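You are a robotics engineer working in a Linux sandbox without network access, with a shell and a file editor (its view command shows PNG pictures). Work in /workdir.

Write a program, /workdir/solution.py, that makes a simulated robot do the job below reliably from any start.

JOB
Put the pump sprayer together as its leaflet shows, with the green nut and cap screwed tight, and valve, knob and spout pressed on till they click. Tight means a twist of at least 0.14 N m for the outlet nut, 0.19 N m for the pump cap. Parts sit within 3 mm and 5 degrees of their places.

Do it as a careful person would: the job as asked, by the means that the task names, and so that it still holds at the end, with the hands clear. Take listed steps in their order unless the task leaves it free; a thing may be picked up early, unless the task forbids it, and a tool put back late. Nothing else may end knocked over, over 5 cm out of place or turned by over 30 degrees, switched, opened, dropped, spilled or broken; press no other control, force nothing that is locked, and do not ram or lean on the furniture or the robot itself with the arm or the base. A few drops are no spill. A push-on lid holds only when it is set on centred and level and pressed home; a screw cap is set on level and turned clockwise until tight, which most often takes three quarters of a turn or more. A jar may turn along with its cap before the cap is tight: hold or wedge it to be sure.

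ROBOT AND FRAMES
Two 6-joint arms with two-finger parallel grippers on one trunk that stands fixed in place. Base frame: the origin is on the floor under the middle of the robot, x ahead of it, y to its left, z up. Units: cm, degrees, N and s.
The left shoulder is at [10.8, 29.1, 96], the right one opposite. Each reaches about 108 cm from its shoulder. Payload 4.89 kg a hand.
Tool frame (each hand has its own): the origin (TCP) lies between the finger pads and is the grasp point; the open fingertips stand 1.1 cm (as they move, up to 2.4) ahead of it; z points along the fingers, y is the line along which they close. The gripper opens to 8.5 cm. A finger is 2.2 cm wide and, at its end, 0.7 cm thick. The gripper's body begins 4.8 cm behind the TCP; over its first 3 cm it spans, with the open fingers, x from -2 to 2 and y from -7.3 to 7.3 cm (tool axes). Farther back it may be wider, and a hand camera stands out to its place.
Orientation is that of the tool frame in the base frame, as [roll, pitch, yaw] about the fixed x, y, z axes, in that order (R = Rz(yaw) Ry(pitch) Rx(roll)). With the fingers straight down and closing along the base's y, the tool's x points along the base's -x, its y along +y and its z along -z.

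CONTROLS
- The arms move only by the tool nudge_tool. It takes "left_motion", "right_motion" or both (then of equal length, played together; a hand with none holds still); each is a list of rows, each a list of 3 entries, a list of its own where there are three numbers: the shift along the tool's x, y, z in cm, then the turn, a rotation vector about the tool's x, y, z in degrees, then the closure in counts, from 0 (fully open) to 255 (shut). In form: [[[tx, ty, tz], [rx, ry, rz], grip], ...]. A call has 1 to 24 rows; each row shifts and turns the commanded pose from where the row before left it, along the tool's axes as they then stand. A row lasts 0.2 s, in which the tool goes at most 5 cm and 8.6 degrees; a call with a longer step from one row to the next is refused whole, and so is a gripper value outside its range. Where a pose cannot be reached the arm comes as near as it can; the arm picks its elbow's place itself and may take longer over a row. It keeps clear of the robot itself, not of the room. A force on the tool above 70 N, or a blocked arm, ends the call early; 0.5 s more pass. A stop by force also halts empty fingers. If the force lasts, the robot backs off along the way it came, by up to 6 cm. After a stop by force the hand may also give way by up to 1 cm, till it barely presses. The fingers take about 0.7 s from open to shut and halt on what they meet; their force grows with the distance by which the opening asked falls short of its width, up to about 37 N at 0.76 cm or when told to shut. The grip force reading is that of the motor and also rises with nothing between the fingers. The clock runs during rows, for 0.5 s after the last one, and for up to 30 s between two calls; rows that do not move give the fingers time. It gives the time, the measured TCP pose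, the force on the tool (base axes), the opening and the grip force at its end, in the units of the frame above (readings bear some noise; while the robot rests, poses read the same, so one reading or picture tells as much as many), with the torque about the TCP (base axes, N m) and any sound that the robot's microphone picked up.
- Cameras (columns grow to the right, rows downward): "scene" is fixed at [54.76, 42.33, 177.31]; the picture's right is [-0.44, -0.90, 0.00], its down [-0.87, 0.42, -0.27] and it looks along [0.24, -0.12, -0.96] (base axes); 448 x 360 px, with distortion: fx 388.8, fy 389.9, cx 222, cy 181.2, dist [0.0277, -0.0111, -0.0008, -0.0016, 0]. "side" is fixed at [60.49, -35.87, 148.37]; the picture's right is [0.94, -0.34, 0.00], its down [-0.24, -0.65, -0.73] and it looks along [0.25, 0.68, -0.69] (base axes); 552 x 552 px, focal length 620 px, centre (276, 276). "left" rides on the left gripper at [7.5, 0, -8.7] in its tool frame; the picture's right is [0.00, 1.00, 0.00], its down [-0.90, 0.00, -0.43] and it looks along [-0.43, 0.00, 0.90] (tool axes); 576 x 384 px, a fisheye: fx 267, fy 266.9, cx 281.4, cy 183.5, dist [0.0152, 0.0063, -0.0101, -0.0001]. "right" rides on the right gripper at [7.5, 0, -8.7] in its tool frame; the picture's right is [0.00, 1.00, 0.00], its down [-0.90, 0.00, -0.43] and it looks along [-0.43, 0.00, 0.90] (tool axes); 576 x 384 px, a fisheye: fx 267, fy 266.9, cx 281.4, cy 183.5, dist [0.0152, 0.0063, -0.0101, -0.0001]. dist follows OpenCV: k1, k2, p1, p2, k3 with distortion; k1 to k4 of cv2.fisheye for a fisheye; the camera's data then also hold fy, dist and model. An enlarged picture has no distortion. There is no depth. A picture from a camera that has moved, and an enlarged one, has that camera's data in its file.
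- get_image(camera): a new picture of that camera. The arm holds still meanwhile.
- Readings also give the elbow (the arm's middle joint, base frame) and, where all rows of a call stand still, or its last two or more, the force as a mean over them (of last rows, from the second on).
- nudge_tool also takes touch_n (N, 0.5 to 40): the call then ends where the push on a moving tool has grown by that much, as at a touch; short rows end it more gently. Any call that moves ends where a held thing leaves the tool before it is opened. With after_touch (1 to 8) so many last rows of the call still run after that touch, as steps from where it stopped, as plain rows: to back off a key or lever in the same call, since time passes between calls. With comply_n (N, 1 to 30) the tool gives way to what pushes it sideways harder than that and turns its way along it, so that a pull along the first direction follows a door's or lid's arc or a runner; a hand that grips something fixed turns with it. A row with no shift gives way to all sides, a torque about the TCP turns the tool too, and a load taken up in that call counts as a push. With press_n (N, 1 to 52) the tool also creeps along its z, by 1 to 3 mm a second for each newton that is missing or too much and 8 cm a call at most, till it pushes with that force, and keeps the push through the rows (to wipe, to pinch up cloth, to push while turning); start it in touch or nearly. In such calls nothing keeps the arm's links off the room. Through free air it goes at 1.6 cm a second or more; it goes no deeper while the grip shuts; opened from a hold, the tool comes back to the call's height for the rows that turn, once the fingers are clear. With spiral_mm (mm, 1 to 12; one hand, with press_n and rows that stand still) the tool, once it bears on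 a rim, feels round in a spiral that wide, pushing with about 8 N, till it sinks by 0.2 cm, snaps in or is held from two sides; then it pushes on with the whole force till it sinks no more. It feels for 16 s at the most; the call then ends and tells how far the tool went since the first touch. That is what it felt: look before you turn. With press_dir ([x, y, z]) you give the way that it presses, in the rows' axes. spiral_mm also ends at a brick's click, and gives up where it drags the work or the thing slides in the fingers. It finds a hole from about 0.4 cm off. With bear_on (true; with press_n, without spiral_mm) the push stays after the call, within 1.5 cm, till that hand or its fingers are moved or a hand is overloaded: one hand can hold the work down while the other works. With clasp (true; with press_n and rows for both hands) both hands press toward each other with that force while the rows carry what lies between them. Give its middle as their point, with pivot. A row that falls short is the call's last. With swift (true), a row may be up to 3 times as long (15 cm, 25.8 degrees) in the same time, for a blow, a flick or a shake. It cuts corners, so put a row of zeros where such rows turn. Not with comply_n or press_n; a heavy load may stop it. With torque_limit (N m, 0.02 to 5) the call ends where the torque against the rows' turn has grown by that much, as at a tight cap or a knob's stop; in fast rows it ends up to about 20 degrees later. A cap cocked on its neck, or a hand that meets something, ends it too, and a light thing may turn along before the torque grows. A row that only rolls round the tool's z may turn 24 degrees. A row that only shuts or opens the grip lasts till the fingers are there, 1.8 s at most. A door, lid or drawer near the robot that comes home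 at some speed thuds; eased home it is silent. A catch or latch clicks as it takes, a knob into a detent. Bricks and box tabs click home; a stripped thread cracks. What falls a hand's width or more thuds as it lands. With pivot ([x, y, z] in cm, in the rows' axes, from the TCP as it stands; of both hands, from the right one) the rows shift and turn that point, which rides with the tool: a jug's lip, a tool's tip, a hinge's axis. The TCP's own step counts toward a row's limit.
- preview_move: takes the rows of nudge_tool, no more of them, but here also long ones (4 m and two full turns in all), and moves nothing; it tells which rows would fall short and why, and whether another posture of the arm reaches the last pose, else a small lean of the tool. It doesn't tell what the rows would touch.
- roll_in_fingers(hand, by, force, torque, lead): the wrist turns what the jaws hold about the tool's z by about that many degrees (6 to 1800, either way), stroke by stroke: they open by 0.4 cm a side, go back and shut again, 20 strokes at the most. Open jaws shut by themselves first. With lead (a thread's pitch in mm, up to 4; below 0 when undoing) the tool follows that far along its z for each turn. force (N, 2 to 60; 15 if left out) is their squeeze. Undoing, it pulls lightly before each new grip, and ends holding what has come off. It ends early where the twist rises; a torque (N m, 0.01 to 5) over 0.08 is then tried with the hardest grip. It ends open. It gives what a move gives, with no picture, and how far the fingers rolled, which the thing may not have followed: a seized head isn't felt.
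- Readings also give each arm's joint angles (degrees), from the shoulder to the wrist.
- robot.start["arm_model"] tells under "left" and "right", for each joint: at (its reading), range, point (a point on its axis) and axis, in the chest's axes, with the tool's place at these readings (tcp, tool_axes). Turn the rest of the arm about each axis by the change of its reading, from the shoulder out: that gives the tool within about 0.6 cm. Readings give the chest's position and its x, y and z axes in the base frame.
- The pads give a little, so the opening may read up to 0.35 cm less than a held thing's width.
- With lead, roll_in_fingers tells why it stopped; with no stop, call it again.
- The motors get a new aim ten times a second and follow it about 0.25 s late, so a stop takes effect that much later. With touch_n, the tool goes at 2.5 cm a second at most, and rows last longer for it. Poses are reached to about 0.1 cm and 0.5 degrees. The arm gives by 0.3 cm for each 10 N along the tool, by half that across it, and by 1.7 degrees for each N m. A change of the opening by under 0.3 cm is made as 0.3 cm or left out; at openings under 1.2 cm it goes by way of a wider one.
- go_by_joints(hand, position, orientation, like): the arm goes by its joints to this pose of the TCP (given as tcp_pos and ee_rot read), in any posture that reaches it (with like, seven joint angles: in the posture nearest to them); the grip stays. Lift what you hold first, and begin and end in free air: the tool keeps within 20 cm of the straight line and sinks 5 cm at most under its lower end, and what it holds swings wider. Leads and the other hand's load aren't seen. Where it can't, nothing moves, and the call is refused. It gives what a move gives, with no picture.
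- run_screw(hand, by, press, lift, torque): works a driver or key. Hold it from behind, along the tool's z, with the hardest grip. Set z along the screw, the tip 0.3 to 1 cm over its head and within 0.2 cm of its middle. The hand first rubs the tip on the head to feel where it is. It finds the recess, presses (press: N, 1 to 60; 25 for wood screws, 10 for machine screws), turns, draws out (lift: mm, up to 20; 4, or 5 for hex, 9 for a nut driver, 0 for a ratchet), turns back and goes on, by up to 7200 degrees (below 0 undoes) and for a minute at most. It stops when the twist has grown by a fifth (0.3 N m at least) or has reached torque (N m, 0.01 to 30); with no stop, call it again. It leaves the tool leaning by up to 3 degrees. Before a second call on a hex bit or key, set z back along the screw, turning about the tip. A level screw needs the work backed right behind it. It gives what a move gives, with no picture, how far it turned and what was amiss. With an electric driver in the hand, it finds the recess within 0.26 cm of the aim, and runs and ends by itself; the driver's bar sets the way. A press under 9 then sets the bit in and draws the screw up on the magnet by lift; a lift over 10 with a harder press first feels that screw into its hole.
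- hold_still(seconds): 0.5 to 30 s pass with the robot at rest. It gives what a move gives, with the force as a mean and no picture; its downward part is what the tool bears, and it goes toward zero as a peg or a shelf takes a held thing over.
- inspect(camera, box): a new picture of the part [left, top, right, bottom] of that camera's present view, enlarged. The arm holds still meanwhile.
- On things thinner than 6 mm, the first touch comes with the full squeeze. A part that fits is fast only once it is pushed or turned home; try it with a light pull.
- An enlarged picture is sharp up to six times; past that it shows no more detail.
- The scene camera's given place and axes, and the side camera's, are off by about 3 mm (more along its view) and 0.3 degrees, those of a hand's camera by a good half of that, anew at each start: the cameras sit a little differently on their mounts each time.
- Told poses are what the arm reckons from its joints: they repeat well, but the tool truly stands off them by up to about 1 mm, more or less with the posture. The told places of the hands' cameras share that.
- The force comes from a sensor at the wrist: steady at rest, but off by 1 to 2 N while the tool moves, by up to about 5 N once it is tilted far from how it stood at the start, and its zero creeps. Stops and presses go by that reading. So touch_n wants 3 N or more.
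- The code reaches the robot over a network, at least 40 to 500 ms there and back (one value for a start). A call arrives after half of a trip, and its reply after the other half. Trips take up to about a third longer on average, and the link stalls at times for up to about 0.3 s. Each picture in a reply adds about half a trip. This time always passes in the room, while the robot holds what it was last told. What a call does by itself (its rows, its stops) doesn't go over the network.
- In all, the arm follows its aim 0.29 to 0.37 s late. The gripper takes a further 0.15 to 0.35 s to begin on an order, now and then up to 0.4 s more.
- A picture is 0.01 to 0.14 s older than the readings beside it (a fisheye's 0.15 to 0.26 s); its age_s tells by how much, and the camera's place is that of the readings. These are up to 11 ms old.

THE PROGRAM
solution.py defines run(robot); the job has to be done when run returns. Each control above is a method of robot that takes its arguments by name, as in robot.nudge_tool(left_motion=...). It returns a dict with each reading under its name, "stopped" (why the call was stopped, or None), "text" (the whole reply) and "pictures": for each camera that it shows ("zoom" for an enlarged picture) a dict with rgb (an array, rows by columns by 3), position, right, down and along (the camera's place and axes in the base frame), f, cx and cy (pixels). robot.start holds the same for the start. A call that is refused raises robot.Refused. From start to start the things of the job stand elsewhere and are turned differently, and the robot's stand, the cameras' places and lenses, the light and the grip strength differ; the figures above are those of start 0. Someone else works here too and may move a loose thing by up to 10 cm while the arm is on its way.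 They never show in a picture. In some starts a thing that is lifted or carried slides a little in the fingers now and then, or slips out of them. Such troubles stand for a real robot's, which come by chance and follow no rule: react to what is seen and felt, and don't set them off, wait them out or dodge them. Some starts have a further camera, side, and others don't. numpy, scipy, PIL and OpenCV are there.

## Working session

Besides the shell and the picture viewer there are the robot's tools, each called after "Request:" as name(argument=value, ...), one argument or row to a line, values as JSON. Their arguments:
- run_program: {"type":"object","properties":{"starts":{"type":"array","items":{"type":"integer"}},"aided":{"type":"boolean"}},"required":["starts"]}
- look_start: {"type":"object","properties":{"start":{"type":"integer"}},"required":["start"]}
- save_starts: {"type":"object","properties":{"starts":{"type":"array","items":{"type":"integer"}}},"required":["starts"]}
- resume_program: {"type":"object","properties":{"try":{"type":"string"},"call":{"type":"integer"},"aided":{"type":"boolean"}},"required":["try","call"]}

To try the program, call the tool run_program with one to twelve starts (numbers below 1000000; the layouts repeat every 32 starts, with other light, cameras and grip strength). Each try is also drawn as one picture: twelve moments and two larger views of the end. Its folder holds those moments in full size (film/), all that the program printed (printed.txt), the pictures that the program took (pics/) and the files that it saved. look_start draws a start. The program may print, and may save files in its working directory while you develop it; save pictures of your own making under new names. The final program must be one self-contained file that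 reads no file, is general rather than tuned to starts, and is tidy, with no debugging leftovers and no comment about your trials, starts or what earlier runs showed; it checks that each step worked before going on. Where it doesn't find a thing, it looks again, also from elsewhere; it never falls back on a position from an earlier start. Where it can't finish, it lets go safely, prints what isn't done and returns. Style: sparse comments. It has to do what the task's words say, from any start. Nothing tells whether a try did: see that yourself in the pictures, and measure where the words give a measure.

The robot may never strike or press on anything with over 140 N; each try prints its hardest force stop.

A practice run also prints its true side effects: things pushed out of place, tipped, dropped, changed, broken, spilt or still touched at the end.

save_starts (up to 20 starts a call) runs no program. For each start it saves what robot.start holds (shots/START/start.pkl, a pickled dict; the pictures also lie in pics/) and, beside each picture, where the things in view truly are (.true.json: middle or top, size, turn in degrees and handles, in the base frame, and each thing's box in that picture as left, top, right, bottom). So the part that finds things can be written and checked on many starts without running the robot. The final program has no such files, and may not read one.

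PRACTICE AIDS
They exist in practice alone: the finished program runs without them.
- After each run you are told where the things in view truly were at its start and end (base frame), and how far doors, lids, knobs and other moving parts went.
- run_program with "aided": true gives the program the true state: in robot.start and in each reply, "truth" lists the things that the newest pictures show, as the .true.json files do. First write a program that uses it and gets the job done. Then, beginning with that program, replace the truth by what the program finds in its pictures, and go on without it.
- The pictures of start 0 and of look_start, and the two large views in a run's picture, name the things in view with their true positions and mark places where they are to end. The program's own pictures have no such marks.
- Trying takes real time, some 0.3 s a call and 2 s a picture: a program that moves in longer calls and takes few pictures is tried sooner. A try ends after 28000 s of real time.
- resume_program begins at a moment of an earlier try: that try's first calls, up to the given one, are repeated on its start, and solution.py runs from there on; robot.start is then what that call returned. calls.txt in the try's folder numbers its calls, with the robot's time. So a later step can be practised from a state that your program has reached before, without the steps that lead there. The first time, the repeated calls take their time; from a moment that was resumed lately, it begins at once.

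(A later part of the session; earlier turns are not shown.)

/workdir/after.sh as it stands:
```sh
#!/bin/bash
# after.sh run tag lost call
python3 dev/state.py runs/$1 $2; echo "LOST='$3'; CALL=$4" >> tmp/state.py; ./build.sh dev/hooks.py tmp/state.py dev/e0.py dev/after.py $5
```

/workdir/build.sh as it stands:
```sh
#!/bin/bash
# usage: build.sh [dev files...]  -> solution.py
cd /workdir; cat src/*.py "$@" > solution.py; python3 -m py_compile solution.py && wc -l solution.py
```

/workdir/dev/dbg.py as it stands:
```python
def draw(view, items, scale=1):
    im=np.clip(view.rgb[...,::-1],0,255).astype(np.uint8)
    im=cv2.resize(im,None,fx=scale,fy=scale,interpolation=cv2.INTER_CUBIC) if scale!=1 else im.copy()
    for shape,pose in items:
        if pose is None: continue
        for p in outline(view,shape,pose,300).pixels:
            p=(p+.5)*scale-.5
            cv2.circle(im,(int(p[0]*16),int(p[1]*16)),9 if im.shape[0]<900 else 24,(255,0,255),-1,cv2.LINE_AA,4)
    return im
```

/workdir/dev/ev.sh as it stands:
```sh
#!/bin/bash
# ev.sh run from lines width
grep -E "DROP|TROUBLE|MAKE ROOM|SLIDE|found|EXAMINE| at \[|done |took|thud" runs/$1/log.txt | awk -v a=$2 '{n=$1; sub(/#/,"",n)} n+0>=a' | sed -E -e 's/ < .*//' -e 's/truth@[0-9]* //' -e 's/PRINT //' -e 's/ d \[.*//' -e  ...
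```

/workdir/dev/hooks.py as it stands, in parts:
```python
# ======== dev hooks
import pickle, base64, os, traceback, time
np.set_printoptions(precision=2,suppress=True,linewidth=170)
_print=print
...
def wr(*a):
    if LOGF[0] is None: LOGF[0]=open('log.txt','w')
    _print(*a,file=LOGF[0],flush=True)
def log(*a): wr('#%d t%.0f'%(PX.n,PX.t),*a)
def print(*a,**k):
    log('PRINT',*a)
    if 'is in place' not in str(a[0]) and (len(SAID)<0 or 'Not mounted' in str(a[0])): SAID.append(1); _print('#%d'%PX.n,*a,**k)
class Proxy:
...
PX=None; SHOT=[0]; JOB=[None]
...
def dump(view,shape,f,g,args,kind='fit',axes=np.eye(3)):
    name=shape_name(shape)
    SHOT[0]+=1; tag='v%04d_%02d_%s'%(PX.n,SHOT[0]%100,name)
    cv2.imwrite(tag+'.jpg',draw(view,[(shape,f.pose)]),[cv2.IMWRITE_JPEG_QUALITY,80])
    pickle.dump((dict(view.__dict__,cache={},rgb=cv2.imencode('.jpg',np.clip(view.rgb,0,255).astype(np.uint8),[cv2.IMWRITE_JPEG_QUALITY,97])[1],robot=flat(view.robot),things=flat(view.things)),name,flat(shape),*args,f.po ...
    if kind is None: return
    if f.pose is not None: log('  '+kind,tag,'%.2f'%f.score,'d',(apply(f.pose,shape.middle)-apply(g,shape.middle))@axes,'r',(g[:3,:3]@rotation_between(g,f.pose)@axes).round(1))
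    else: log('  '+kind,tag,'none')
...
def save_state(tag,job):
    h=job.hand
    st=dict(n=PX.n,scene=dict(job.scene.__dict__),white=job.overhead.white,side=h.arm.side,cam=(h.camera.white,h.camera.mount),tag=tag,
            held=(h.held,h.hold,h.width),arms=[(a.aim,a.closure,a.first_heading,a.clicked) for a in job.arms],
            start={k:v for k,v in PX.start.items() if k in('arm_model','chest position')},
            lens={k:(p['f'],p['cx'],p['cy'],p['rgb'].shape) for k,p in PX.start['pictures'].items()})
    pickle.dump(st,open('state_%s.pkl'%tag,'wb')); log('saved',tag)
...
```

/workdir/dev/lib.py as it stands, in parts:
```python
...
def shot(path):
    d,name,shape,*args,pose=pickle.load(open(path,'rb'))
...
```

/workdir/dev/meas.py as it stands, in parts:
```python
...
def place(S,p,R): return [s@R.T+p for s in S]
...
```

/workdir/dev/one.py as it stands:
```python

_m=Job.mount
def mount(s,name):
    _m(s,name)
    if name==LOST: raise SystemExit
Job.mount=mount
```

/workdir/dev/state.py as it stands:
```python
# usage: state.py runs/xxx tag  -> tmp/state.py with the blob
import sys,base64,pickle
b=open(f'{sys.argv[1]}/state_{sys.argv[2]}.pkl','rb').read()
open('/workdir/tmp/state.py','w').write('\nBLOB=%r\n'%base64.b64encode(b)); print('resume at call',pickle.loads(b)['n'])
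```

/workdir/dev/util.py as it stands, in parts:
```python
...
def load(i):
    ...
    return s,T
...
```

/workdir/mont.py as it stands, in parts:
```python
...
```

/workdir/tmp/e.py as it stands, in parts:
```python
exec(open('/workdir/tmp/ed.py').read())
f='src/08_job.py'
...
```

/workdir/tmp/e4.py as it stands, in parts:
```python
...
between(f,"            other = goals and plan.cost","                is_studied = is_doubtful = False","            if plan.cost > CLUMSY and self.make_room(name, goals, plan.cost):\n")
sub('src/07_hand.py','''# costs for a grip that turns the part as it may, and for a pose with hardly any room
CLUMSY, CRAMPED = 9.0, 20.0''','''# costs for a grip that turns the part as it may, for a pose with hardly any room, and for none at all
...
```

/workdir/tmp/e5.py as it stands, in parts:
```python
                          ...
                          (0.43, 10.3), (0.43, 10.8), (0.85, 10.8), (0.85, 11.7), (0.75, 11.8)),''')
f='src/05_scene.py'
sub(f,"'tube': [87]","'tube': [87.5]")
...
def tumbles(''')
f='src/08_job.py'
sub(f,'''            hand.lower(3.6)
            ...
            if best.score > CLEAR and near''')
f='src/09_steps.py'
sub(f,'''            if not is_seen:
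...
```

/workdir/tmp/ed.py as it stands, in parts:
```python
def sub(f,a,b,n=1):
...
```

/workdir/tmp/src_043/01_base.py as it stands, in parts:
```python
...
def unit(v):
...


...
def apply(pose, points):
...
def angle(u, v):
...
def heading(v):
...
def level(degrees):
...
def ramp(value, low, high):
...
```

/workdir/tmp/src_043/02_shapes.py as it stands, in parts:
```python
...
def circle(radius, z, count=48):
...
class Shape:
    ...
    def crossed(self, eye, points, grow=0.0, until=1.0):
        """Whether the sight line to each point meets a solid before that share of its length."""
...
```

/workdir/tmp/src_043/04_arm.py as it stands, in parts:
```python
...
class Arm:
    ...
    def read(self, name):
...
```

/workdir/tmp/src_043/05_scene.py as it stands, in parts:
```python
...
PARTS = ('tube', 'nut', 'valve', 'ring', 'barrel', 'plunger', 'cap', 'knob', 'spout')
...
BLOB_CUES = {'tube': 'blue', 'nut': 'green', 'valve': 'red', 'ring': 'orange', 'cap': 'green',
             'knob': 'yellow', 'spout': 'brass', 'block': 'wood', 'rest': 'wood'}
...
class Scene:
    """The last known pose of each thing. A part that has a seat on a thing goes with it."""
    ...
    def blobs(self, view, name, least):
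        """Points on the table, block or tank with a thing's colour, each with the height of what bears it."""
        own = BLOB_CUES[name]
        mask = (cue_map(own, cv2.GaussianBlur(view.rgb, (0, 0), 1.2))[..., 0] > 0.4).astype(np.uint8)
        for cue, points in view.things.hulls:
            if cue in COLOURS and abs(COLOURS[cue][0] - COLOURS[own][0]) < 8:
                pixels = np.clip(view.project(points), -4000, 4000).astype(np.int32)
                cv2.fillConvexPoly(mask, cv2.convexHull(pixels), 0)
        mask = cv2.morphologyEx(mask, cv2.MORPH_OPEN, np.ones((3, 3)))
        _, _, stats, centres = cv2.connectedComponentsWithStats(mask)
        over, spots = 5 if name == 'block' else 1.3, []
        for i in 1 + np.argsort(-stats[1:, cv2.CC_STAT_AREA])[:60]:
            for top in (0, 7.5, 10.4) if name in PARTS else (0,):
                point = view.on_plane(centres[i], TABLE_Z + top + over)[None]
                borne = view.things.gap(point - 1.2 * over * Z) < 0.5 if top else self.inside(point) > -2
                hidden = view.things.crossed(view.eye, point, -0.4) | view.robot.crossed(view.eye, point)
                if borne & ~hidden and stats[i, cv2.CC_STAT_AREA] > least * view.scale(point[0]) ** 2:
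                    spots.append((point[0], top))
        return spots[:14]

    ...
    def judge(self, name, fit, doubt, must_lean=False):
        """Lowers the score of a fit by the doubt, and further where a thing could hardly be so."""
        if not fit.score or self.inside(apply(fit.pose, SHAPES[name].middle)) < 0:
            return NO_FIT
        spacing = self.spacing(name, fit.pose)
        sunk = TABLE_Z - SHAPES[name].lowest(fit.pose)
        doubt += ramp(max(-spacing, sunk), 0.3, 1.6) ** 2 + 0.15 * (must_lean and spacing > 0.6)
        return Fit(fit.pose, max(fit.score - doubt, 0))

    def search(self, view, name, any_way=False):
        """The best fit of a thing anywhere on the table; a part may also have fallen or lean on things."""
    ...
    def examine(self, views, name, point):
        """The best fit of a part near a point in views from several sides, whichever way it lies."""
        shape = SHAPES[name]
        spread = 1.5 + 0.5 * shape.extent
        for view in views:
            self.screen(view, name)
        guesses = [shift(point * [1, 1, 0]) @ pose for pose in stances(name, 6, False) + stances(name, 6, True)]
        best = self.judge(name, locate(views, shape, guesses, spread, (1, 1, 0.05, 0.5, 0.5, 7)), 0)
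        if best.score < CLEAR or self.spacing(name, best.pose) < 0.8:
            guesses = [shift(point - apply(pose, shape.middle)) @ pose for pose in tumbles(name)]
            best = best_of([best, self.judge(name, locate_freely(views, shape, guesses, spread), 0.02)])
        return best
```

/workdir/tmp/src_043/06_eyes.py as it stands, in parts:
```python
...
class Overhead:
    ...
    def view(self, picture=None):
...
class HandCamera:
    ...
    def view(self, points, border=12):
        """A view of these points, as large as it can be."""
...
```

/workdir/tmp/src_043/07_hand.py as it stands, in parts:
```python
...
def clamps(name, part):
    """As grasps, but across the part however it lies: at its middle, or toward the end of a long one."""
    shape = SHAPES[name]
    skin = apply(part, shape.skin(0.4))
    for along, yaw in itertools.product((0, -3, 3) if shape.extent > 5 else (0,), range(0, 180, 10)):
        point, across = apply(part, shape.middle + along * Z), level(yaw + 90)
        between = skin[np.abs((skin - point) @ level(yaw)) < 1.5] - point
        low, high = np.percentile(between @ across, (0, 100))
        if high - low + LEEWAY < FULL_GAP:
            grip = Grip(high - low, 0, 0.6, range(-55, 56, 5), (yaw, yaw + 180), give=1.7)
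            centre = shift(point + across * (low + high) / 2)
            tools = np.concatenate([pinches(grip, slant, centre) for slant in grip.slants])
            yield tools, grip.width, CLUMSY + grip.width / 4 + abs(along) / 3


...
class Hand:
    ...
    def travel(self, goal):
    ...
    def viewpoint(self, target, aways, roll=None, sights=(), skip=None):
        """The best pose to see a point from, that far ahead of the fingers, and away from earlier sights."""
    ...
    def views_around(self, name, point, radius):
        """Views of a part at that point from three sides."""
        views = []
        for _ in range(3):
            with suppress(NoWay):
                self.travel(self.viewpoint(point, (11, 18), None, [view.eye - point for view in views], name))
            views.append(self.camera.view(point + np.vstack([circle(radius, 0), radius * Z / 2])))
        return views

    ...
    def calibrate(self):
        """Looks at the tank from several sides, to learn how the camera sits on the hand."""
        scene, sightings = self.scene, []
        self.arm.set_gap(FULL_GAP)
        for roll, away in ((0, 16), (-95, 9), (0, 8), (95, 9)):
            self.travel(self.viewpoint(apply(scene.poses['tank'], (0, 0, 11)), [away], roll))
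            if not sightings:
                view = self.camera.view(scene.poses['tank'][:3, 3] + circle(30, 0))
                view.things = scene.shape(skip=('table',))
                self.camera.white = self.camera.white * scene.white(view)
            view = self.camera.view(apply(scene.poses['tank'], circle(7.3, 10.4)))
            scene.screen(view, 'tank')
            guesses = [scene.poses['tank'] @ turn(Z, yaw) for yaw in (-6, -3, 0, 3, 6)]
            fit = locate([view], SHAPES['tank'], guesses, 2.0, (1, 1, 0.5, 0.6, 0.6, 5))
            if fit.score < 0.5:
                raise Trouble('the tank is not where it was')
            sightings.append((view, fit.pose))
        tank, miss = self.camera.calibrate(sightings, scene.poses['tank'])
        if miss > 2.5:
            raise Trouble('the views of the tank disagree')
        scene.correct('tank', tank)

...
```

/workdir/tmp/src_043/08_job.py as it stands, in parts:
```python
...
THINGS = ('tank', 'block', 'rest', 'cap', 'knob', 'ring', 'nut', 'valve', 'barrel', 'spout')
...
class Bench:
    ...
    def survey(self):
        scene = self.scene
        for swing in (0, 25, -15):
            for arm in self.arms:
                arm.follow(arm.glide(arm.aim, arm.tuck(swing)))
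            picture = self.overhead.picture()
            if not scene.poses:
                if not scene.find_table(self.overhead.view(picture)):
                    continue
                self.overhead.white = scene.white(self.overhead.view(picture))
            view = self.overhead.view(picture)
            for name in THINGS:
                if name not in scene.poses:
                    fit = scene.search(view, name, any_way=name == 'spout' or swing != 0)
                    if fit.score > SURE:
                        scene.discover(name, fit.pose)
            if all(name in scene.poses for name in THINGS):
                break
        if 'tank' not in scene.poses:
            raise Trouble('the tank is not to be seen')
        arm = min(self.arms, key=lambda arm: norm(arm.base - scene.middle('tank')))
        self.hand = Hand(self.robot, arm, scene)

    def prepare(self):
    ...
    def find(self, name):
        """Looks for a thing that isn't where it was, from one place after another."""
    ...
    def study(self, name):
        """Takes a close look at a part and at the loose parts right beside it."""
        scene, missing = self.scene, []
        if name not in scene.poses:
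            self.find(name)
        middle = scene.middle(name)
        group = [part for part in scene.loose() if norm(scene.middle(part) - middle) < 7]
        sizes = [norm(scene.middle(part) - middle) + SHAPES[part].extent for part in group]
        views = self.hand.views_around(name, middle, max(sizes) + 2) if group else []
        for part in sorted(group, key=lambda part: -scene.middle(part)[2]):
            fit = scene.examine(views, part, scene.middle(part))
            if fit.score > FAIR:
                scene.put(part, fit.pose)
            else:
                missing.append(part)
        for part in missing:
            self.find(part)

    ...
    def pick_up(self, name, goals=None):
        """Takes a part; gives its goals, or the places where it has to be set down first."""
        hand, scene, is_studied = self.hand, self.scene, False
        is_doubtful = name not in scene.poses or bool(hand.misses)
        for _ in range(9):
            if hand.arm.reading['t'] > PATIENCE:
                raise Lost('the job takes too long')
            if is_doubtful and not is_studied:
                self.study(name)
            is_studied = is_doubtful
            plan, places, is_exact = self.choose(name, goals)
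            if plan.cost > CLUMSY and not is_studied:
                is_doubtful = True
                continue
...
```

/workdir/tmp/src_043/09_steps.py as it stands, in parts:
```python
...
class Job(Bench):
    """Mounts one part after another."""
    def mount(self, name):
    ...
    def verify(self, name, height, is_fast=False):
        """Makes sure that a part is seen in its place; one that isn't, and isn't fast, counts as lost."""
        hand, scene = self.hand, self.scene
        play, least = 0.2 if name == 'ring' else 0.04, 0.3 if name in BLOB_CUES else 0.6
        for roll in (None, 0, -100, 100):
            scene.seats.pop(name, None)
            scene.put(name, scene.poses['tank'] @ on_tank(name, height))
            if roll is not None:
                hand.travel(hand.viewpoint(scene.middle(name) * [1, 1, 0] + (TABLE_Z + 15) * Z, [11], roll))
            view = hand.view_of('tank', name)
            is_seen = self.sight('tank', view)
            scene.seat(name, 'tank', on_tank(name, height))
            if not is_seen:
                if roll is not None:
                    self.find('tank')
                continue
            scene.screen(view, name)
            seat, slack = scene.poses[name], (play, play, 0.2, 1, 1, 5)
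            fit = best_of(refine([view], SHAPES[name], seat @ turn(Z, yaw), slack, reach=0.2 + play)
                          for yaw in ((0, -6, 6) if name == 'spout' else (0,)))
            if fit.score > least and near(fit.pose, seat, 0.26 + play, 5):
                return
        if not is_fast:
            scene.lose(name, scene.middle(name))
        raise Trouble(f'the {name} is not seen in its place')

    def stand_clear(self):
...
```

Request:
resume_program(
  try="043_start77",
  call=182,
  aided=true,
)

```text
start 77: the program ran to its end; ended at 413 s after 20 calls; force stops 0; side effects: none; picture: runs/044_start77/film.png
truly, at the start (base frame, cm): sprayer tank middle [84.5, 27.1, 78.5], turned -94.0 degrees; suction tube middle [71.8, 50.3, 79.1], turned -92.0 degrees; sealing ring middle [67.1, 8.8, 72.4], turned -175.0 degrees; pump barrel middle [70.6, 55.6, 76.9], turned -111.0 degrees; pump plunger middle [78.3, 50.0, 80.0], turned -92.0 degrees; outlet nut middle [91.1, 11.3, 73.4], turned -84.0 degrees; safety valve middle [94.0, 2.6, 73.2], turned -148.0 degrees; pump cap middle [62.7, 37.6, 73.5], turned -96.0 degrees; pump knob middle [78.0, 10.3, 73.5], turned 109.0 degrees; spray spout middle [63.1, 23.9, 72.9], turned 24.0 degrees; spout rest middle [72.2, 24.3, 73.2], turned -90.0 degrees; parts block middle [78.1, 50.0, 75.7], turned -92.0 degrees
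truly, at the end (base frame, cm): sprayer tank middle [84.5, 27.1, 78.5], turned -94.0 degrees; suction tube middle [69.4, 37.1, 72.6], turned 179.0 degrees; sealing ring middle [66.4, 10.7, 72.4], turned -174.0 degrees; pump barrel middle [70.6, 55.6, 76.9], turned -111.0 degrees; pump plunger middle [78.3, 50.0, 80.0], turned -92.0 degrees; outlet nut middle [91.1, 11.3, 73.4], turned -84.0 degrees; safety valve middle [94.0, 2.6, 73.2], turned -148.0 degrees; pump cap middle [63.1, 29.4, 73.5], turned -66.0 degrees; pump knob middle [78.0, 10.3, 73.5], turned 109.0 degrees; spray spout middle [62.5, 22.5, 72.9], turned 28.0 degrees; spout rest middle [72.2, 24.2, 73.2], turned -90.0 degrees; parts block middle [78.1, 50.0, 75.7], turned -92.0 degrees; sprayer leaflet middle [105.0, 39.5, 85.3], turned -97.0 degrees
388.6 [69.57, 28.11, 77.56] [-179.6, -42.6, 89.6] [1.4, -6.3, 10.4] 2.69 None
390.0 [69.57, 28.11, 77.56] [-179.5, -42.6, 89.5] [1.4, -5.6, 9.7] 2.69 None
392.5 [69.43, 28.49, 76.9] [-179.7, -42.6, 89.6] [1.7, -2.8, 0.7] 2.69 None
394.9 [69.44, 28.75, 76.63] [-179.7, -42.6, 89.6] [1.4, -2.7, 0.9] 2.69 None
397.5 [69.46, 29.06, 76.31] [-179.7, -42.6, 89.6] [1.3, -2.8, 0.8] 2.69 None
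400.1 [69.47, 29.28, 76.01] [-179.7, -42.6, 89.6] [1.1, -2.7, 1.1] 2.69 None
402.6 [69.51, 29.59, 75.7] [-179.7, -42.6, 89.6] [1.0, -2.7, 0.7] 2.69 None
405.1 [69.49, 29.82, 75.48] [-179.7, -42.6, 89.6] [1.2, -2.7, 0.7] 2.69 None
407.6 [69.48, 30.05, 75.17] [-179.7, -42.6, 89.6] [1.5, -2.8, 0.7] 2.69 None
410.1 [69.51, 30.38, 74.82] [-179.7, -42.6, 89.6] [1.6, -2.6, 0.8] 2.69 None
412.6 [69.44, 30.66, 74.52] [-179.7, -42.6, 89.6] [1.6, -2.5, 0.5] 2.69 None
```

```bash
cd /workdir && ls runs/044_start77/film | head -20; python3 mont.py tmp/m.jpg 2 450 runs/044_start77/film/$(ls runs/044_start77/film | sed -n 1p) runs/044_start77/film/$(ls runs/044_start77/film | tail -1) runs/044_start77/p.jpg runs/043_start77/v0179_40_tube.jpg
```

```text
00_0s.png
01_38s.png
02_59s.png
03_77s.png
04_99s.png
05_117s.png
06_161s.png
07_193s.png
08_246s.png
09_294s.png
10_366s.png
11_413s.png
```

View /workdir/tmp/m.jpg

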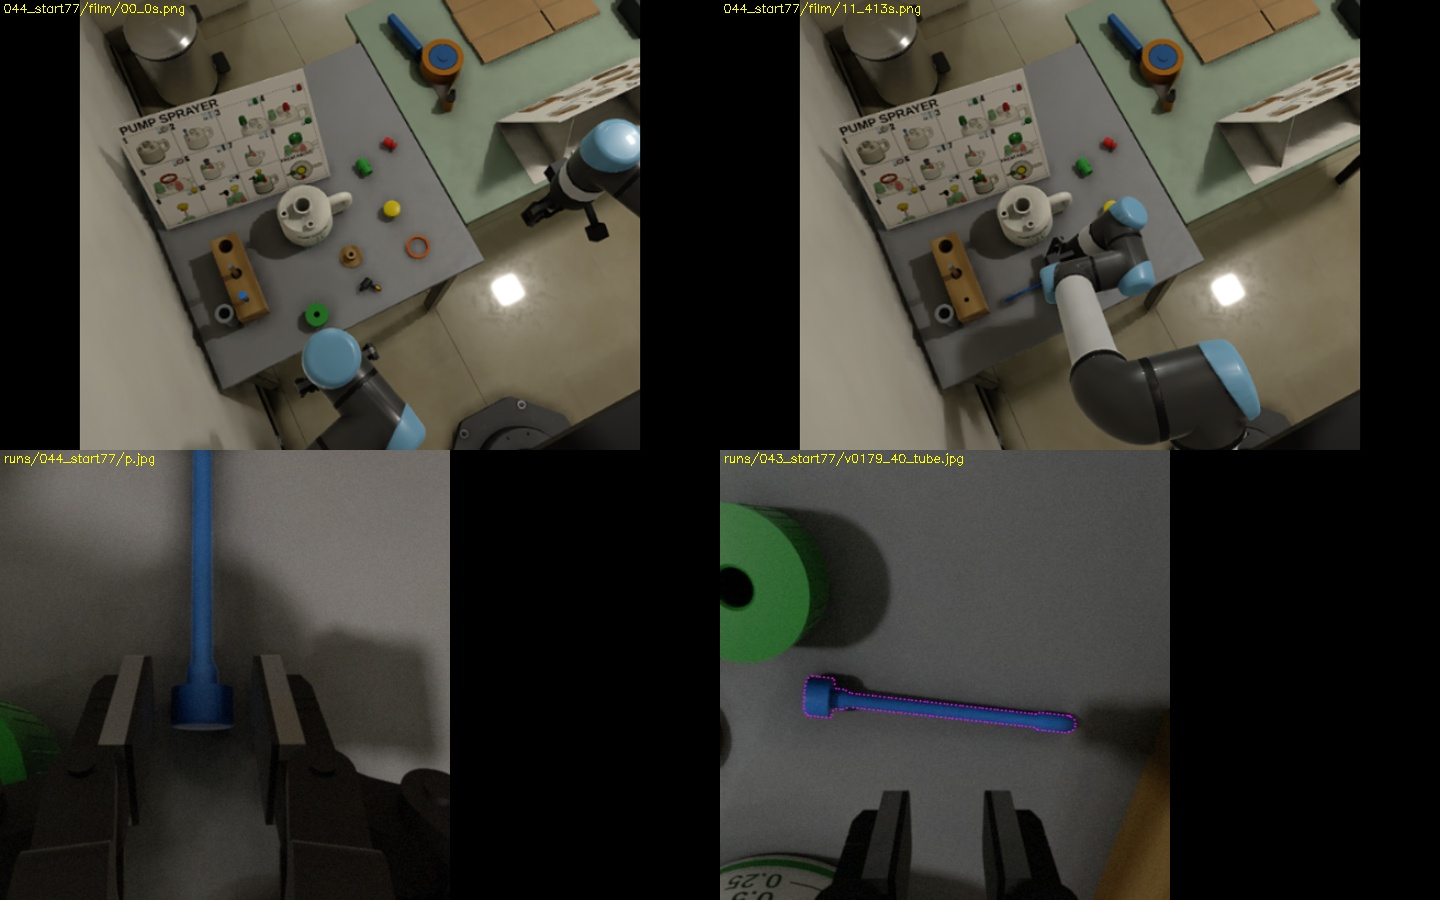

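```bash
cd /workdir && cat > solution.py <<'EOF'
def run(robot):
    import cv2
    s=robot.start
    def show(r): print(r['left_tcp_pos'],r['left_force'],r['left_torque'],r['left_joint angles'],r['left_elbow'],r.get('stopped'))
    show(s)
    p=robot.inspect(camera='scene',box=[130,130,330,330])['pictures']['zoom']
    cv2.imwrite('p.jpg',p['rgb'][...,::-1])
    c=round(255*(1-s['left_finger_gap']/8.5))
    for d in (-0.4,-0.4,-0.4,0.4,0.4,0.4,0.4,0.4):
        r=robot.nudge_tool(left_motion=[[[0,0,d],[0,0,0],c]]); show(r)
EOF
```

```text
(no output)
```

Request:
resume_program(
  try="043_start77",
  call=182,
  aided=true,
)

```text
start 77: the program ran to its end; ended at 399 s after 9 calls; force stops 0; side effects: ps cover is still touched; picture: runs/045_start77/film.png
truly, at the start (base frame, cm): sprayer tank middle [84.5, 27.1, 78.5], turned -94.0 degrees; suction tube middle [71.8, 50.3, 79.1], turned -92.0 degrees; sealing ring middle [67.1, 8.8, 72.4], turned -175.0 degrees; pump barrel middle [70.6, 55.6, 76.9], turned -111.0 degrees; pump plunger middle [78.3, 50.0, 80.0], turned -92.0 degrees; outlet nut middle [91.1, 11.3, 73.4], turned -84.0 degrees; safety valve middle [94.0, 2.6, 73.2], turned -148.0 degrees; pump cap middle [62.7, 37.6, 73.5], turned -96.0 degrees; pump knob middle [78.0, 10.3, 73.5], turned 109.0 degrees; spray spout middle [63.1, 23.9, 72.9], turned 24.0 degrees; spout rest middle [72.2, 24.3, 73.2], turned -90.0 degrees; parts block middle [78.1, 50.0, 75.7], turned -92.0 degrees
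truly, at the end (base frame, cm): sprayer tank middle [84.5, 27.1, 78.5], turned -94.0 degrees; suction tube middle [69.4, 37.1, 72.6], turned 179.0 degrees; sealing ring middle [66.4, 10.7, 72.4], turned -174.0 degrees; pump barrel middle [70.6, 55.6, 76.9], turned -111.0 degrees; pump plunger middle [78.3, 50.0, 80.0], turned -92.0 degrees; outlet nut middle [91.1, 11.3, 73.4], turned -84.0 degrees; safety valve middle [94.0, 2.6, 73.2], turned -148.0 degrees; pump cap middle [64.8, 29.6, 73.6], turned -69.0 degrees; pump knob middle [78.0, 10.3, 73.5], turned 109.0 degrees; spray spout middle [62.5, 22.5, 72.9], turned 28.0 degrees; spout rest middle [72.2, 24.2, 73.2], turned -90.0 degrees; parts block middle [78.1, 50.0, 75.7], turned -92.0 degrees; sprayer leaflet middle [105.0, 39.5, 85.3], turned -97.0 degrees
[69.57, 28.11, 77.56] [1.4, -6.3, 10.4] [0.2, 0.29, 0.19] [14.5, 47.3, 0.0, 86.7, 120.8, 130.9, -70.9] [36.09, 33.51, 124.81] None
[69.46, 27.93, 77.41] [1.3, -2.5, 1.0] [0.15, 0.13, 0.13] [14.7, 47.3, 0.0, 86.7, 120.8, 130.9, -70.7] [36.1, 33.4, 124.8] None
[69.48, 27.69, 77.8] [1.1, -2.4, 0.8] [0.17, 0.09, 0.09] [14.8, 47.1, 0.0, 86.6, 120.4, 130.8, -70.5] [35.91, 33.42, 124.91] None
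[69.44, 27.41, 78.05] [1.8, -2.5, 0.6] [0.2, 0.17, 0.16] [15.1, 46.9, 0.0, 86.3, 119.7, 130.8, -70.2] [35.81, 33.3, 125.1] None
[69.47, 27.71, 77.77] [1.4, -2.8, 0.6] [0.23, 0.11, 0.13] [14.8, 47.1, 0.0, 86.5, 120.3, 130.8, -70.5] [35.89, 33.41, 124.89] None
[69.46, 27.95, 77.52] [1.6, -2.9, 0.8] [0.23, 0.13, 0.15] [14.6, 47.2, 0.0, 86.8, 120.9, 130.9, -70.7] [36.0, 33.39, 124.91] None
[69.46, 28.19, 77.21] [1.8, -2.5, 1.1] [0.16, 0.15, 0.18] [14.4, 47.4, 0.0, 87.0, 121.5, 130.9, -70.9] [36.1, 33.5, 124.7] None
[69.53, 28.5, 76.92] [1.6, -3.1, 1.9] [0.18, 0.14, 0.17] [14.2, 47.7, 0.0, 87.2, 122.1, 131.0, -71.3] [36.3, 33.61, 124.6] None
[69.47, 28.64, 76.9] [2.1, -5.0, 7.4] [0.19, 0.22, 0.16] [14.1, 47.6, 0.0, 87.4, 122.3, 131.0, -71.4] [36.3, 33.69, 124.6] None
```

```bash
cd /workdir && for f in runs/*/log.txt; do if ! grep -q "DROP" $f; then grep -H -B3 -m3 "left the tool" $f | grep -E "took|left the tool" | sed -e 's/runs\///' -e 's/\/log.txt//' | cut -c1-130; fi; done | head -60
```

```text
030_start4-#215 t362 took ring 0.84 0.9 34.5 [ 0.3 -0.1  0. ]
030_start4:   #216 t365 nudge_tool: row 12 (right hand): the held thing left the tool thud 
```

```bash
cd /workdir && dev/ev.sh 043_start65 225 14 130; dev/ev.sh 043_start66 255 14 130; dev/ev.sh 043_start70 320 10 130; ls runs/043_start65 | grep -E 'v02(4|5)[0-9].*jpg' | head; ls runs/043_start66 | grep -E 'v02(7|8)[0-9].*ring.jpg' | head;  ls runs/043_start70 | grep -E 'v03(3|4)[0-9].*ring.jpg' | head
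```

```text
#227 done valve
#235 took ring 0.84 0.9
#236 DROP ring [85. 32. 88.]
#239 TROUBLE the ring left the fingers
#254 TROUBLE the ring is not seen in its place
#296 Not mounted: ring, barrel, plunger, cap, knob, spout. The reason: the ring is not to be found.
#258 done valve
#266 took ring 0.85 0.9
#267 DROP ring [75. 41. 88.]
#270 TROUBLE the ring left the fingers
#277 done ring
#285 took barrel 4.03 4.08
#349 TROUBLE the barrel is not seen in its place
#364 TROUBLE the barrel is not seen in its place
v0375_83_barrel EX 0.00 v0388_87_barrel EX 0.34 #388 at [91.48 43.36 76.95] tilt 97 [75.2, 40.7, 81.9] tilt 2 yaw 133.0
v0411_92_barrel EX 0.20 #411 at [93.03 31.59 73.8 ] tilt 87 [75.2, 40.7, 81.9] tilt 2 yaw 133.0
v0424_96_barrel EX 0.37 #424 at [75.77 66.61 73.8 ] tilt 87 [75.2, 40.7, 81.9] tilt 2 yaw 133.0
v0437_00_barrel EX 0.19 #437 at [60.59 27.28 73.8 ] tilt 87 [75.2, 40.7, 81.9] tilt 2 yaw 133.0
v0449_04_barrel EX none v0461_08_barrel EX 0.36 #461 at [87.31 22.16 76.65] tilt 137 [75.2, 40.7, 81.9] tilt 2 yaw 133.0
v0473_12_barrel EX 0.28 #473 at [84.92 23.56 76.76] tilt 178 [75.2, 40.7, 81.9] tilt 2 yaw 133.0
#322 done valve
#330 took ring 0.84 0.9
#331 DROP ring [73. 33. 88.]
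#334 TROUBLE the ring left the fingers
#349 TROUBLE the ring is not seen in its place
#391 Not mounted: ring, barrel, plunger, cap, knob, spout. The reason: the ring is not to be found.
v0244_38_tank.jpg
v0244_39_ring.jpg
v0247_40_tank.jpg
v0247_41_ring.jpg
v0250_42_tank.jpg
v0250_43_ring.jpg
v0254_44_tank.jpg
v0254_45_ring.jpg
v0256_46_ring.jpg
v0259_47_ring.jpg
v0275_50_ring.jpg
v0277_52_ring.jpg
v0339_79_ring.jpg
v0342_81_ring.jpg
v0345_83_ring.jpg
v0349_85_ring.jpg
```

```bash
cd /workdir && grep -l -E "left the fingers" runs/*/log.txt runs/*/printed.txt 2>/dev/null | while read f; do if ! grep -q "DROP" $f; then echo $f $(grep -m2 -B1 -E "left the fingers" $f | cut -c1-100 | tr '\n' '|'); fi; done | cut -c1-260; python3 mont.py tmp/m.jpg 4 380 runs/043_start65/v0244_39_ring.jpg runs/043_start65/v0247_41_ring.jpg runs/043_start65/v0250_43_ring.jpg runs/043_start66/v0275_50_ring.jpg runs/043_start66/v0277_52_ring.jpg runs/043_start70/v0339_79_ring.jpg runs/043_start70/v0342_81_ring.jpg runs/043_start70/v0345_83_ring.jpg; grep -h "ring" runs/043_start66/log.txt | grep -E "VERIFY|done" | cut -c1-170; grep -A1 -h "v0275" runs/043_start65/log.txt | cut -c1-200
```

```text
runs/030_start4/log.txt #175 t305 free_hand valve|#176 t307 TROUBLE the valve left the fingers < mount free_hand set_down hover travel check|--| #216 t365 nudge_tool: row 12 (right hand): the held thing left the tool thud |#217 t366 TROUBLE the ring left the f
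runs/030_start4/printed.txt #176 FIND valve|#217 ring: the ring left the fingers; trying again|
#275 t453   VERIFY v0275_50_ring 0.42 d [-0.08  0.3   0.01] r [-0.  -0.   0.3]
#277 t454   VERIFY v0277_52_ring 0.39 d [-0.07  0.3  -0.01] r [-0.  -0.   0.5]
#277 t454 done ring cpu 1 truth@277 [74.6, 41.2, 84.6] tilt 41 yaw -57.0 truth@277 [74.8, 37.9, 78.5] tilt 0 yaw -96.0
#275 t416   SEARCH 1.5s v0275_50_ring 0.23 d [0. 0. 0.] r [0. 0. 0.]
#278 t421   SEARCH 0.0s v0278_51_ring none
```

View /workdir/tmp/m.jpg

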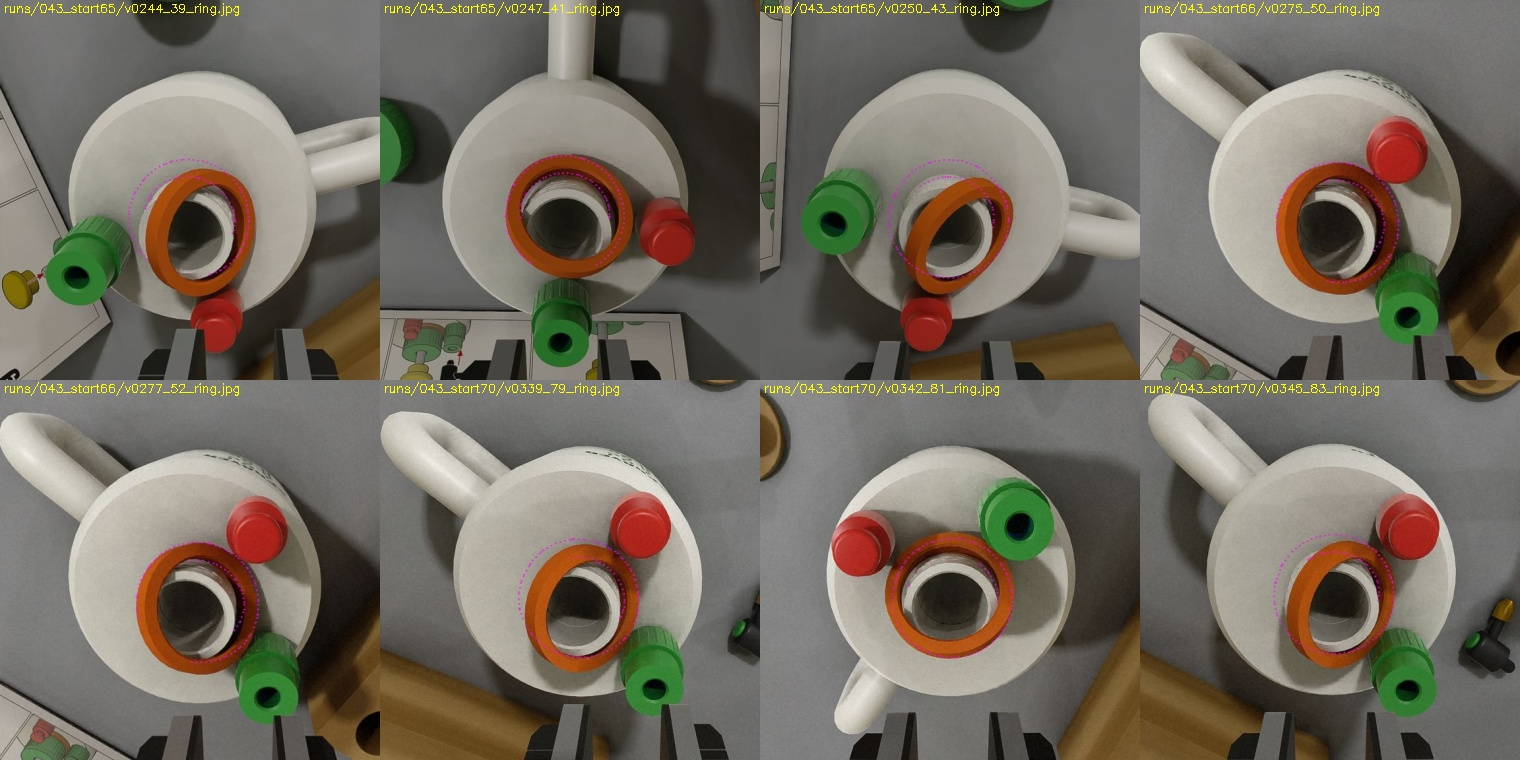

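```bash
cd /workdir && cat dev/lib.py tmp/ed.py; grep -E "SEARCH|FIND" runs/043_start65/log.txt | sed -n '1,8p' | cut -c1-120; grep -E "SEARCH|FIND" runs/043_start70/log.txt | tail -12 | head -5 | cut -c1-120; cat dev/after.py
```

```text
import glob,sys,pickle,json,os,time
sys.path[:0]=['/workdir','/workdir/dev']
for f in sorted(glob.glob('/workdir/src/*.py'))+['/workdir/dev/dbg.py']: exec(compile(open(f).read(),f,'exec'))
from mont import mont
from util import load
np.set_printoptions(precision=2,suppress=True,linewidth=160)
def offline(path):
    st=pickle.load(open(path,'rb'))
    class RB: pass
    rb=RB(); rb.start=dict(st['start'],pictures={k:dict(f=f,cx=cx,cy=cy,rgb=np.zeros(sh,np.uint8)) for k,(f,cx,cy,sh) in st['lens'].items()})
    for s,(aim,c,*_) in zip(('left','right'),st['arms']):
        rb.start.update({s+'_tcp_pos':aim[:3,3],s+'_ee_rot':Rotation.from_matrix(aim[:3,:3]).as_euler('xyz',degrees=True),s+'_finger_gap':8.5*(1-c/255)})
    j=Job(rb); j.scene.__dict__.update(st['scene'])
    for a,v in zip(j.arms,st['arms']): a.first_heading=v[2]
    j.hand=h=Hand(rb,j.arms[st['side']=='right'],j.scene); h.held,h.hold,h.width=st['held']
    return j,h,j.scene
def unflat(d):
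    s=Shape(); s.__dict__.update(d); s.members=[(unflat(m),a) for m,a in d['members']]; return s
def shot(path):
    d,name,shape,*args,pose=pickle.load(open(path,'rb'))
    v=View.__new__(View); v.margin=-.03; v.__dict__.update(d); v.rgb=cv2.imdecode(d['rgb'],1).astype(np.float32); v.robot,v.things=unflat(d['robot']),unflat(d['things'])
    return v,name,unflat(shape),args,pose
def draw(view, items):
    im=np.clip(view.rgb[...,::-1],0,255).astype(np.uint8).copy()
    for shape,pose in items:
        if pose is None: continue
        for p in outline(view,shape,pose,160).pixels:
            cv2.circle(im,(int(p[0]*16),int(p[1]*16)),9,(255,0,255),-1,cv2.LINE_AA,4)
    return im
def sub(f,a,b,n=1):
    f='/workdir/'+f; s=open(f).read(); assert s.count(a)>=1,(f,a); open(f,'w').write(s.replace(a,b) if n==0 else s.replace(a,b,n))
def between(f,a,b,new):
    f='/workdir/'+f; s=open(f).read(); i=s.index(a); j=s.index(b,i+1) if b else len(s); open(f,'w').write(s[:i]+new+s[j:])
#61 t102 PRINT FIND nut
#63 t104   SEARCH 2.8s v0063_12_nut 0.50 d [0. 0. 0.] r [0. 0. 0.]
#254 t394 PRINT FIND ring
#256 t396   SEARCH 0.0s v0256_46_ring none
#259 t398   SEARCH 0.0s v0259_47_ring none
#269 t404   SEARCH 2.0s v0269_48_ring 0.28 d [0. 0. 0.] r [0. 0. 0.]
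#272 t413   SEARCH 0.0s v0272_49_ring none
#275 t416   SEARCH 1.5s v0275_50_ring 0.23 d [0. 0. 0.] r [0. 0. 0.]
#351 t572   SEARCH 0.0s v0351_86_ring none
#354 t575   SEARCH 0.0s v0354_87_ring none
#364 t581   SEARCH 2.6s v0364_88_ring 0.24 d [0. 0. 0.] r [0. 0. 0.]
#367 t589   SEARCH 0.0s v0367_89_ring none
#370 t592   SEARCH 2.3s v0370_90_ring 0.02 d [0. 0. 0.] r [0. 0. 0.]

_begin=begin
def begin(robot):
    j=_begin(robot); a=j.hand.arm; PX.n=CALL
    a.aim=a.pose; a.closure=round(255*max(0,1-a.gap/FULL_GAP)); j.scene.lose(LOST,a.pose[:3,3])
    return j
```

```bash
cd /workdir && cat > tmp/e1.py <<'EOF'
exec(open('/workdir/tmp/ed.py').read())
# ring clamp
sub('src/07_hand.py','''    shape = SHAPES[name]
    skin = apply(part, shape.skin(0.4))
    for along, yaw in itertools.product((0, -3, 3) if shape.extent > 5 else (0,), range(0, 180, 10)):
        point, across = apply(part, shape.middle + along * Z), level(yaw + 90)
        between = skin[np.abs((skin - point) @ level(yaw)) < 1.5] - point
''','''    shape = SHAPES[name]
    skin, yaws = apply(part, shape.skin(0.4)), range(0, 180, 10)
    points = [apply(part, shape.middle + along * Z) for along in (0, -3, 3)[:3 if shape.extent > 5 else 1]]
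    if name == 'ring':
        points = [max(apply(part, circle(2.48, 0.4)), key=lambda point: point[2])]
        skin, yaws = skin[norm(skin - points[0], axis=1) < 1], [round(heading(part[:3, 2])) + 90]
    for point, yaw in itertools.product(points, yaws):
        across, between = level(yaw + 90), skin[np.abs((skin - point) @ level(yaw)) < 1.5] - point
''')
sub('src/07_hand.py','CLUMSY + grip.width / 4 + abs(along) / 3','CLUMSY + grip.width / 4 + norm(point - points[0]) / 3')
sub('src/07_hand.py','''"""As grasps, but across the part however it lies: at its middle, or toward the end of a long one."""''',
 '''"""As grasps, but however the part lies: at its middle, toward an end, or at the ring's top."""''')
sub('src/07_hand.py','''            self.travel(self.viewpoint(apply(scene.poses['tank'], (0, 0, 11)), [away], roll))
''','''            with suppress(NoWay):
                self.travel(self.viewpoint(apply(scene.poses['tank'], (0, 0, 11)), [away], roll))
''')
# blobs on the tank
sub('src/05_scene.py','for top in (0, 7.5, 10.4) if name in PARTS else (0,):','for top in (0, 7.5, 10.4, 14) if name in PARTS else (0,):')
sub('src/05_scene.py','''                hidden = view.things.crossed(view.eye, point, -0.4) | view.robot.crossed(view.eye, point)
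''','''                before = point + 2.5 * (top > 10) * unit(view.eye - point)
                hidden = view.things.crossed(view.eye, before, -0.4) | view.robot.crossed(view.eye, point)
''')
sub('src/05_scene.py','''        doubt += ramp(max(-spacing, sunk), 0.3, 1.6) ** 2 + 0.15 * (must_lean and spacing > 0.6)
''','''        doubt += ramp(max(-spacing, sunk), 0.3, 1.6) ** 2 + 0.15 * (must_lean and spacing > 0.6)
        doubt += 0.08 * (name not in BLOB_CUES and angle(fit.pose[:3, 2], Z) > 5)
''')
# lost parts are found before anything is taken
sub('src/08_job.py','''        if name not in scene.poses:
            self.find(name)
        middle = scene.middle(name)
''','''        middle = scene.middle(name)
''')
sub('src/08_job.py','''        is_doubtful = name not in scene.poses or bool(hand.misses)
''','''        is_doubtful = name not in scene.poses or bool(hand.misses)
        self.find_lost(PARTS)
''')
sub('src/08_job.py','''        for name in THINGS:
            if name not in self.scene.poses:
                self.find(name)

''','''        self.find_lost(THINGS)

    def find_lost(self, names):
        for name in names:
            if name not in self.scene.poses:
                self.find(name)

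''')
sub('src/09_steps.py',"play, least = 0.2 if name == 'ring' else 0.04, 0.3 if name in BLOB_CUES else 0.6","play, least = 0.2 if name == 'ring' else 0.04, 0.3 if is_fast else 0.58")
sub('src/09_steps.py','''            if roll is not None:
                hand.travel(hand.viewpoint(scene.middle(name) * [1, 1, 0] + (TABLE_Z + 15) * Z, [11], roll))
''','''            if roll is not None:
                with suppress(NoWay):
                    hand.travel(hand.viewpoint(scene.middle(name) * [1, 1, 0] + (TABLE_Z + 15) * Z, (11, 16), roll))
''')
between('src/09_steps.py','def run(robot):',None,'''def run(robot):
    job, left = Job(robot), list(PARTS)
    try:
        job.prepare()
        while left:
            job.mount(left[0])
            print(f'The {left.pop(0)} is in place.')
    except Exception as trouble:
        print(f'Not mounted: {", ".join(left)}. The reason: {trouble}.')
    try:
        job.stand_clear()
    except Exception as trouble:
        print(f'The hand may not be clear: {trouble}.')
''')
sub('dev/hooks.py','''    if 'is in place' not in str(a[0])''','''    if sys.exc_info()[0] and not issubclass(sys.exc_info()[0],(Trouble,Lost)): wr(traceback.format_exc()); _print(traceback.format_exc()[-600:])
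    if 'is in place' not in str(a[0])''')
sub('dev/hooks.py','import pickle, base64, os,','import sys, pickle, base64, os,')
open('/workdir/dev/hooks.py','a').write('''_follow=Arm.follow
def follow(s,poses,**k):
    h=JOB[0].hand if JOB[0] else None
    if h and h.held and len(poses)>3 and not k:
        z=[p[2,3] for p in (s.aim,*poses)]; ex=max(z)-max(z[0],z[-1])
        log('carry',h.held,len(poses),'z %.0f %.0f %.0f'%(z[0],max(z),z[-1]),'HIGH %.0f'%ex if ex>6 else '')
        if ex>6: pickle.dump((s.aim,poses[-1]),open('high_%d.pkl'%PX.n,'wb')); save_state('high%d'%PX.n,JOB[0])
    return _follow(s,poses,**k)
Arm.follow=follow
''')
EOF
python3 tmp/e1.py && cat > tmp/t1.py <<'EOF'
exec(open('/workdir/dev/lib.py').read())
for p in ('043_start65/v0256_46_ring','043_start65/v0259_47_ring','043_start65/v0269_48_ring','043_start70/v0351_86_ring','043_start70/v0354_87_ring','043_start70/v0364_88_ring'):
    v,name,shape,args,pose=shot('/workdir/runs/%s.pkl'%p)
    sc=Scene(); sc.__dict__.update(args[0]); t=time.time()
    f=sc.search(v,name,True); print(p,round(f.score,2),f.score and (apply(inv(sc.poses['tank'])@f.pose,shape.middle),angle(f.pose[:3,2],Z)),round(time.time()-t,1))
EOF
python3 tmp/t1.py
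```

```text
043_start65/v0256_46_ring 0.67 (array([ 0.75, -0.2 , 12.58]), np.float64(43.73758859497181)) 1.4
043_start65/v0259_47_ring 0.68 (array([ 0.74, -0.2 , 12.6 ]), np.float64(43.98825474868184)) 1.6
043_start65/v0269_48_ring 0.65 (array([ 0.42, -0.4 , 12.7 ]), np.float64(41.13087252817472)) 3.9
043_start70/v0351_86_ring 0.71 (array([-0.41, -0.36, 12.53]), np.float64(39.178465573811984)) 1.2
043_start70/v0354_87_ring 0.75 (array([-0.35, -0.37, 12.52]), np.float64(39.053332943637635)) 1.3
043_start70/v0364_88_ring 0.63 (array([-0.79, -1.31, 12.82]), np.float64(40.589514077219064)) 3.7
```

```bash
cd /workdir && ./after.sh 043_start65 valve ring 239 dev/one.py
```

```text
resume at call 227
2337 solution.py
```

Request:
resume_program(
  try="043_start65",
  call=239,
  aided=true,
)

```text
start 65: the program ran to its end; ended at 617 s after 154 calls; force stops 0; side effects: none; picture: runs/046_start65/film.png
truly, at the start (base frame, cm): sprayer tank middle [81.9, 31.2, 78.5], turned -176.0 degrees; suction tube middle [72.3, 44.9, 79.1], turned -64.0 degrees; sealing ring middle [61.2, 9.1, 72.4], turned 44.0 degrees; pump barrel middle [78.8, 53.6, 76.9], turned -47.0 degrees; pump plunger middle [78.2, 47.7, 80.0], turned -64.0 degrees; outlet nut middle [79.4, -2.3, 73.4], turned -157.0 degrees; safety valve middle [57.7, 35.9, 73.2], turned 19.0 degrees; pump cap middle [83.7, 19.4, 73.5], turned 163.0 degrees; pump knob middle [59.6, 18.4, 73.5], turned -111.0 degrees; spray spout middle [66.6, -1.2, 72.9], turned -151.0 degrees; spout rest middle [67.2, 19.3, 73.2], turned -90.0 degrees; parts block middle [77.9, 47.6, 75.7], turned -64.0 degrees
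truly, at the end (base frame, cm): sprayer tank middle [82.1, 31.9, 78.5], turned -179.0 degrees; suction tube middle [89.8, 32.0, 79.1], turned -110.0 degrees; sealing ring middle [85.1, 31.9, 82.8], turned -38.0 degrees; pump barrel middle [78.8, 53.6, 76.9], turned -47.0 degrees; pump plunger middle [78.2, 47.7, 80.0], turned -64.0 degrees; outlet nut middle [89.7, 31.9, 84.7], turned 94.0 degrees; safety valve middle [85.1, 36.5, 84.4], turned -112.0 degrees; pump cap middle [83.2, 19.0, 73.5], turned 148.0 degrees; pump knob middle [59.6, 18.4, 73.5], turned -111.0 degrees; spray spout middle [66.6, -1.2, 72.9], turned -151.0 degrees; parts block middle [77.9, 47.6, 75.7], turned -64.0 degrees; sprayer leaflet middle [105.6, 20.2, 85.3], turned -88.0 degrees; spout rest middle [67.2, 19.3, 73.2], turned -90.0 degrees
real cpu 32
```

```bash
cd /workdir && dev/ev.sh 046_start65 0 30 130; grep -E "plan|carry" runs/046_start65/log.txt | cut -c1-100 | head
```

```text
#251 TROUBLE the ring is not seen in its place
v0262_10_ring EX 0.71 #262 at [84.4 32.08 84.55] tilt 44 [84.4, 32.1, 84.6] tilt 44 yaw 64.0
v0272_13_ring EX 0.83 #272 at [84.41 32.07 84.55] tilt 43 [84.4, 32.1, 84.6] tilt 44 yaw 64.0
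#272 MAKE ROOM ring False
#278 took ring 1.05 1.1010647507988205
v0293_17_ring EX 0.80 #293 at [60.36 39.2 72.41] tilt 0 [60.4, 39.2, 72.4] tilt 0 yaw 60.0
v0303_20_ring EX 0.73 #303 at [60.38 39.17 72.42] tilt 0 [60.4, 39.2, 72.4] tilt 0 yaw 60.0
#309 took ring 0.84 0.9
 #310 t494 row 12 (left hand): the held thing left the tool thud 
#311 TROUBLE the ring left the fingers
#326 TROUBLE the ring is not seen in its place
v0351_34_ring EX 0.74 #351 at [83.7 15.94 74.32] tilt 47 [83.8, 15.9, 74.3] tilt 47 yaw -77.0
v0360_37_ring EX 0.80 #360 at [83.72 15.93 74.3 ] tilt 47 [83.8, 15.9, 74.3] tilt 47 yaw -77.0
v0360_40_cap EX 0.86 #360 at [83.21 18.98 73.51] tilt 0 [83.2, 19.0, 73.5] tilt 0 yaw 149.0
#366 took ring 0.63 0.8
#381 took ring 0.84 0.9
#393 done ring
#272 t428 plan ring 12.31 any CLAMP tilt 40 roll -84 cpu 0.4
#272 t428 plan ring 12.31 any CLAMP tilt 40 roll -84 cpu 0.4
#272 t428 plan ring 12.31 any CLAMP tilt 40 roll -84 cpu 0.4
#272 t428 plan ring 12.31 any CLAMP tilt 40 roll -84 cpu 0.4
#278 t440 carry ring 10 z 90 90 80 
#303 t482 plan ring 2.94 mount  tilt 0 roll 119 cpu 0.2
#309 t490 carry ring 12 z 77 91 91 
#360 t567 plan ring 4.82 up  tilt 2 roll 70 cpu 0.5
#366 t584 carry ring 7 z 79 79 77 
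#373 t593 plan ring 2.73 mount  tilt 0 roll 57 cpu 0.1
```

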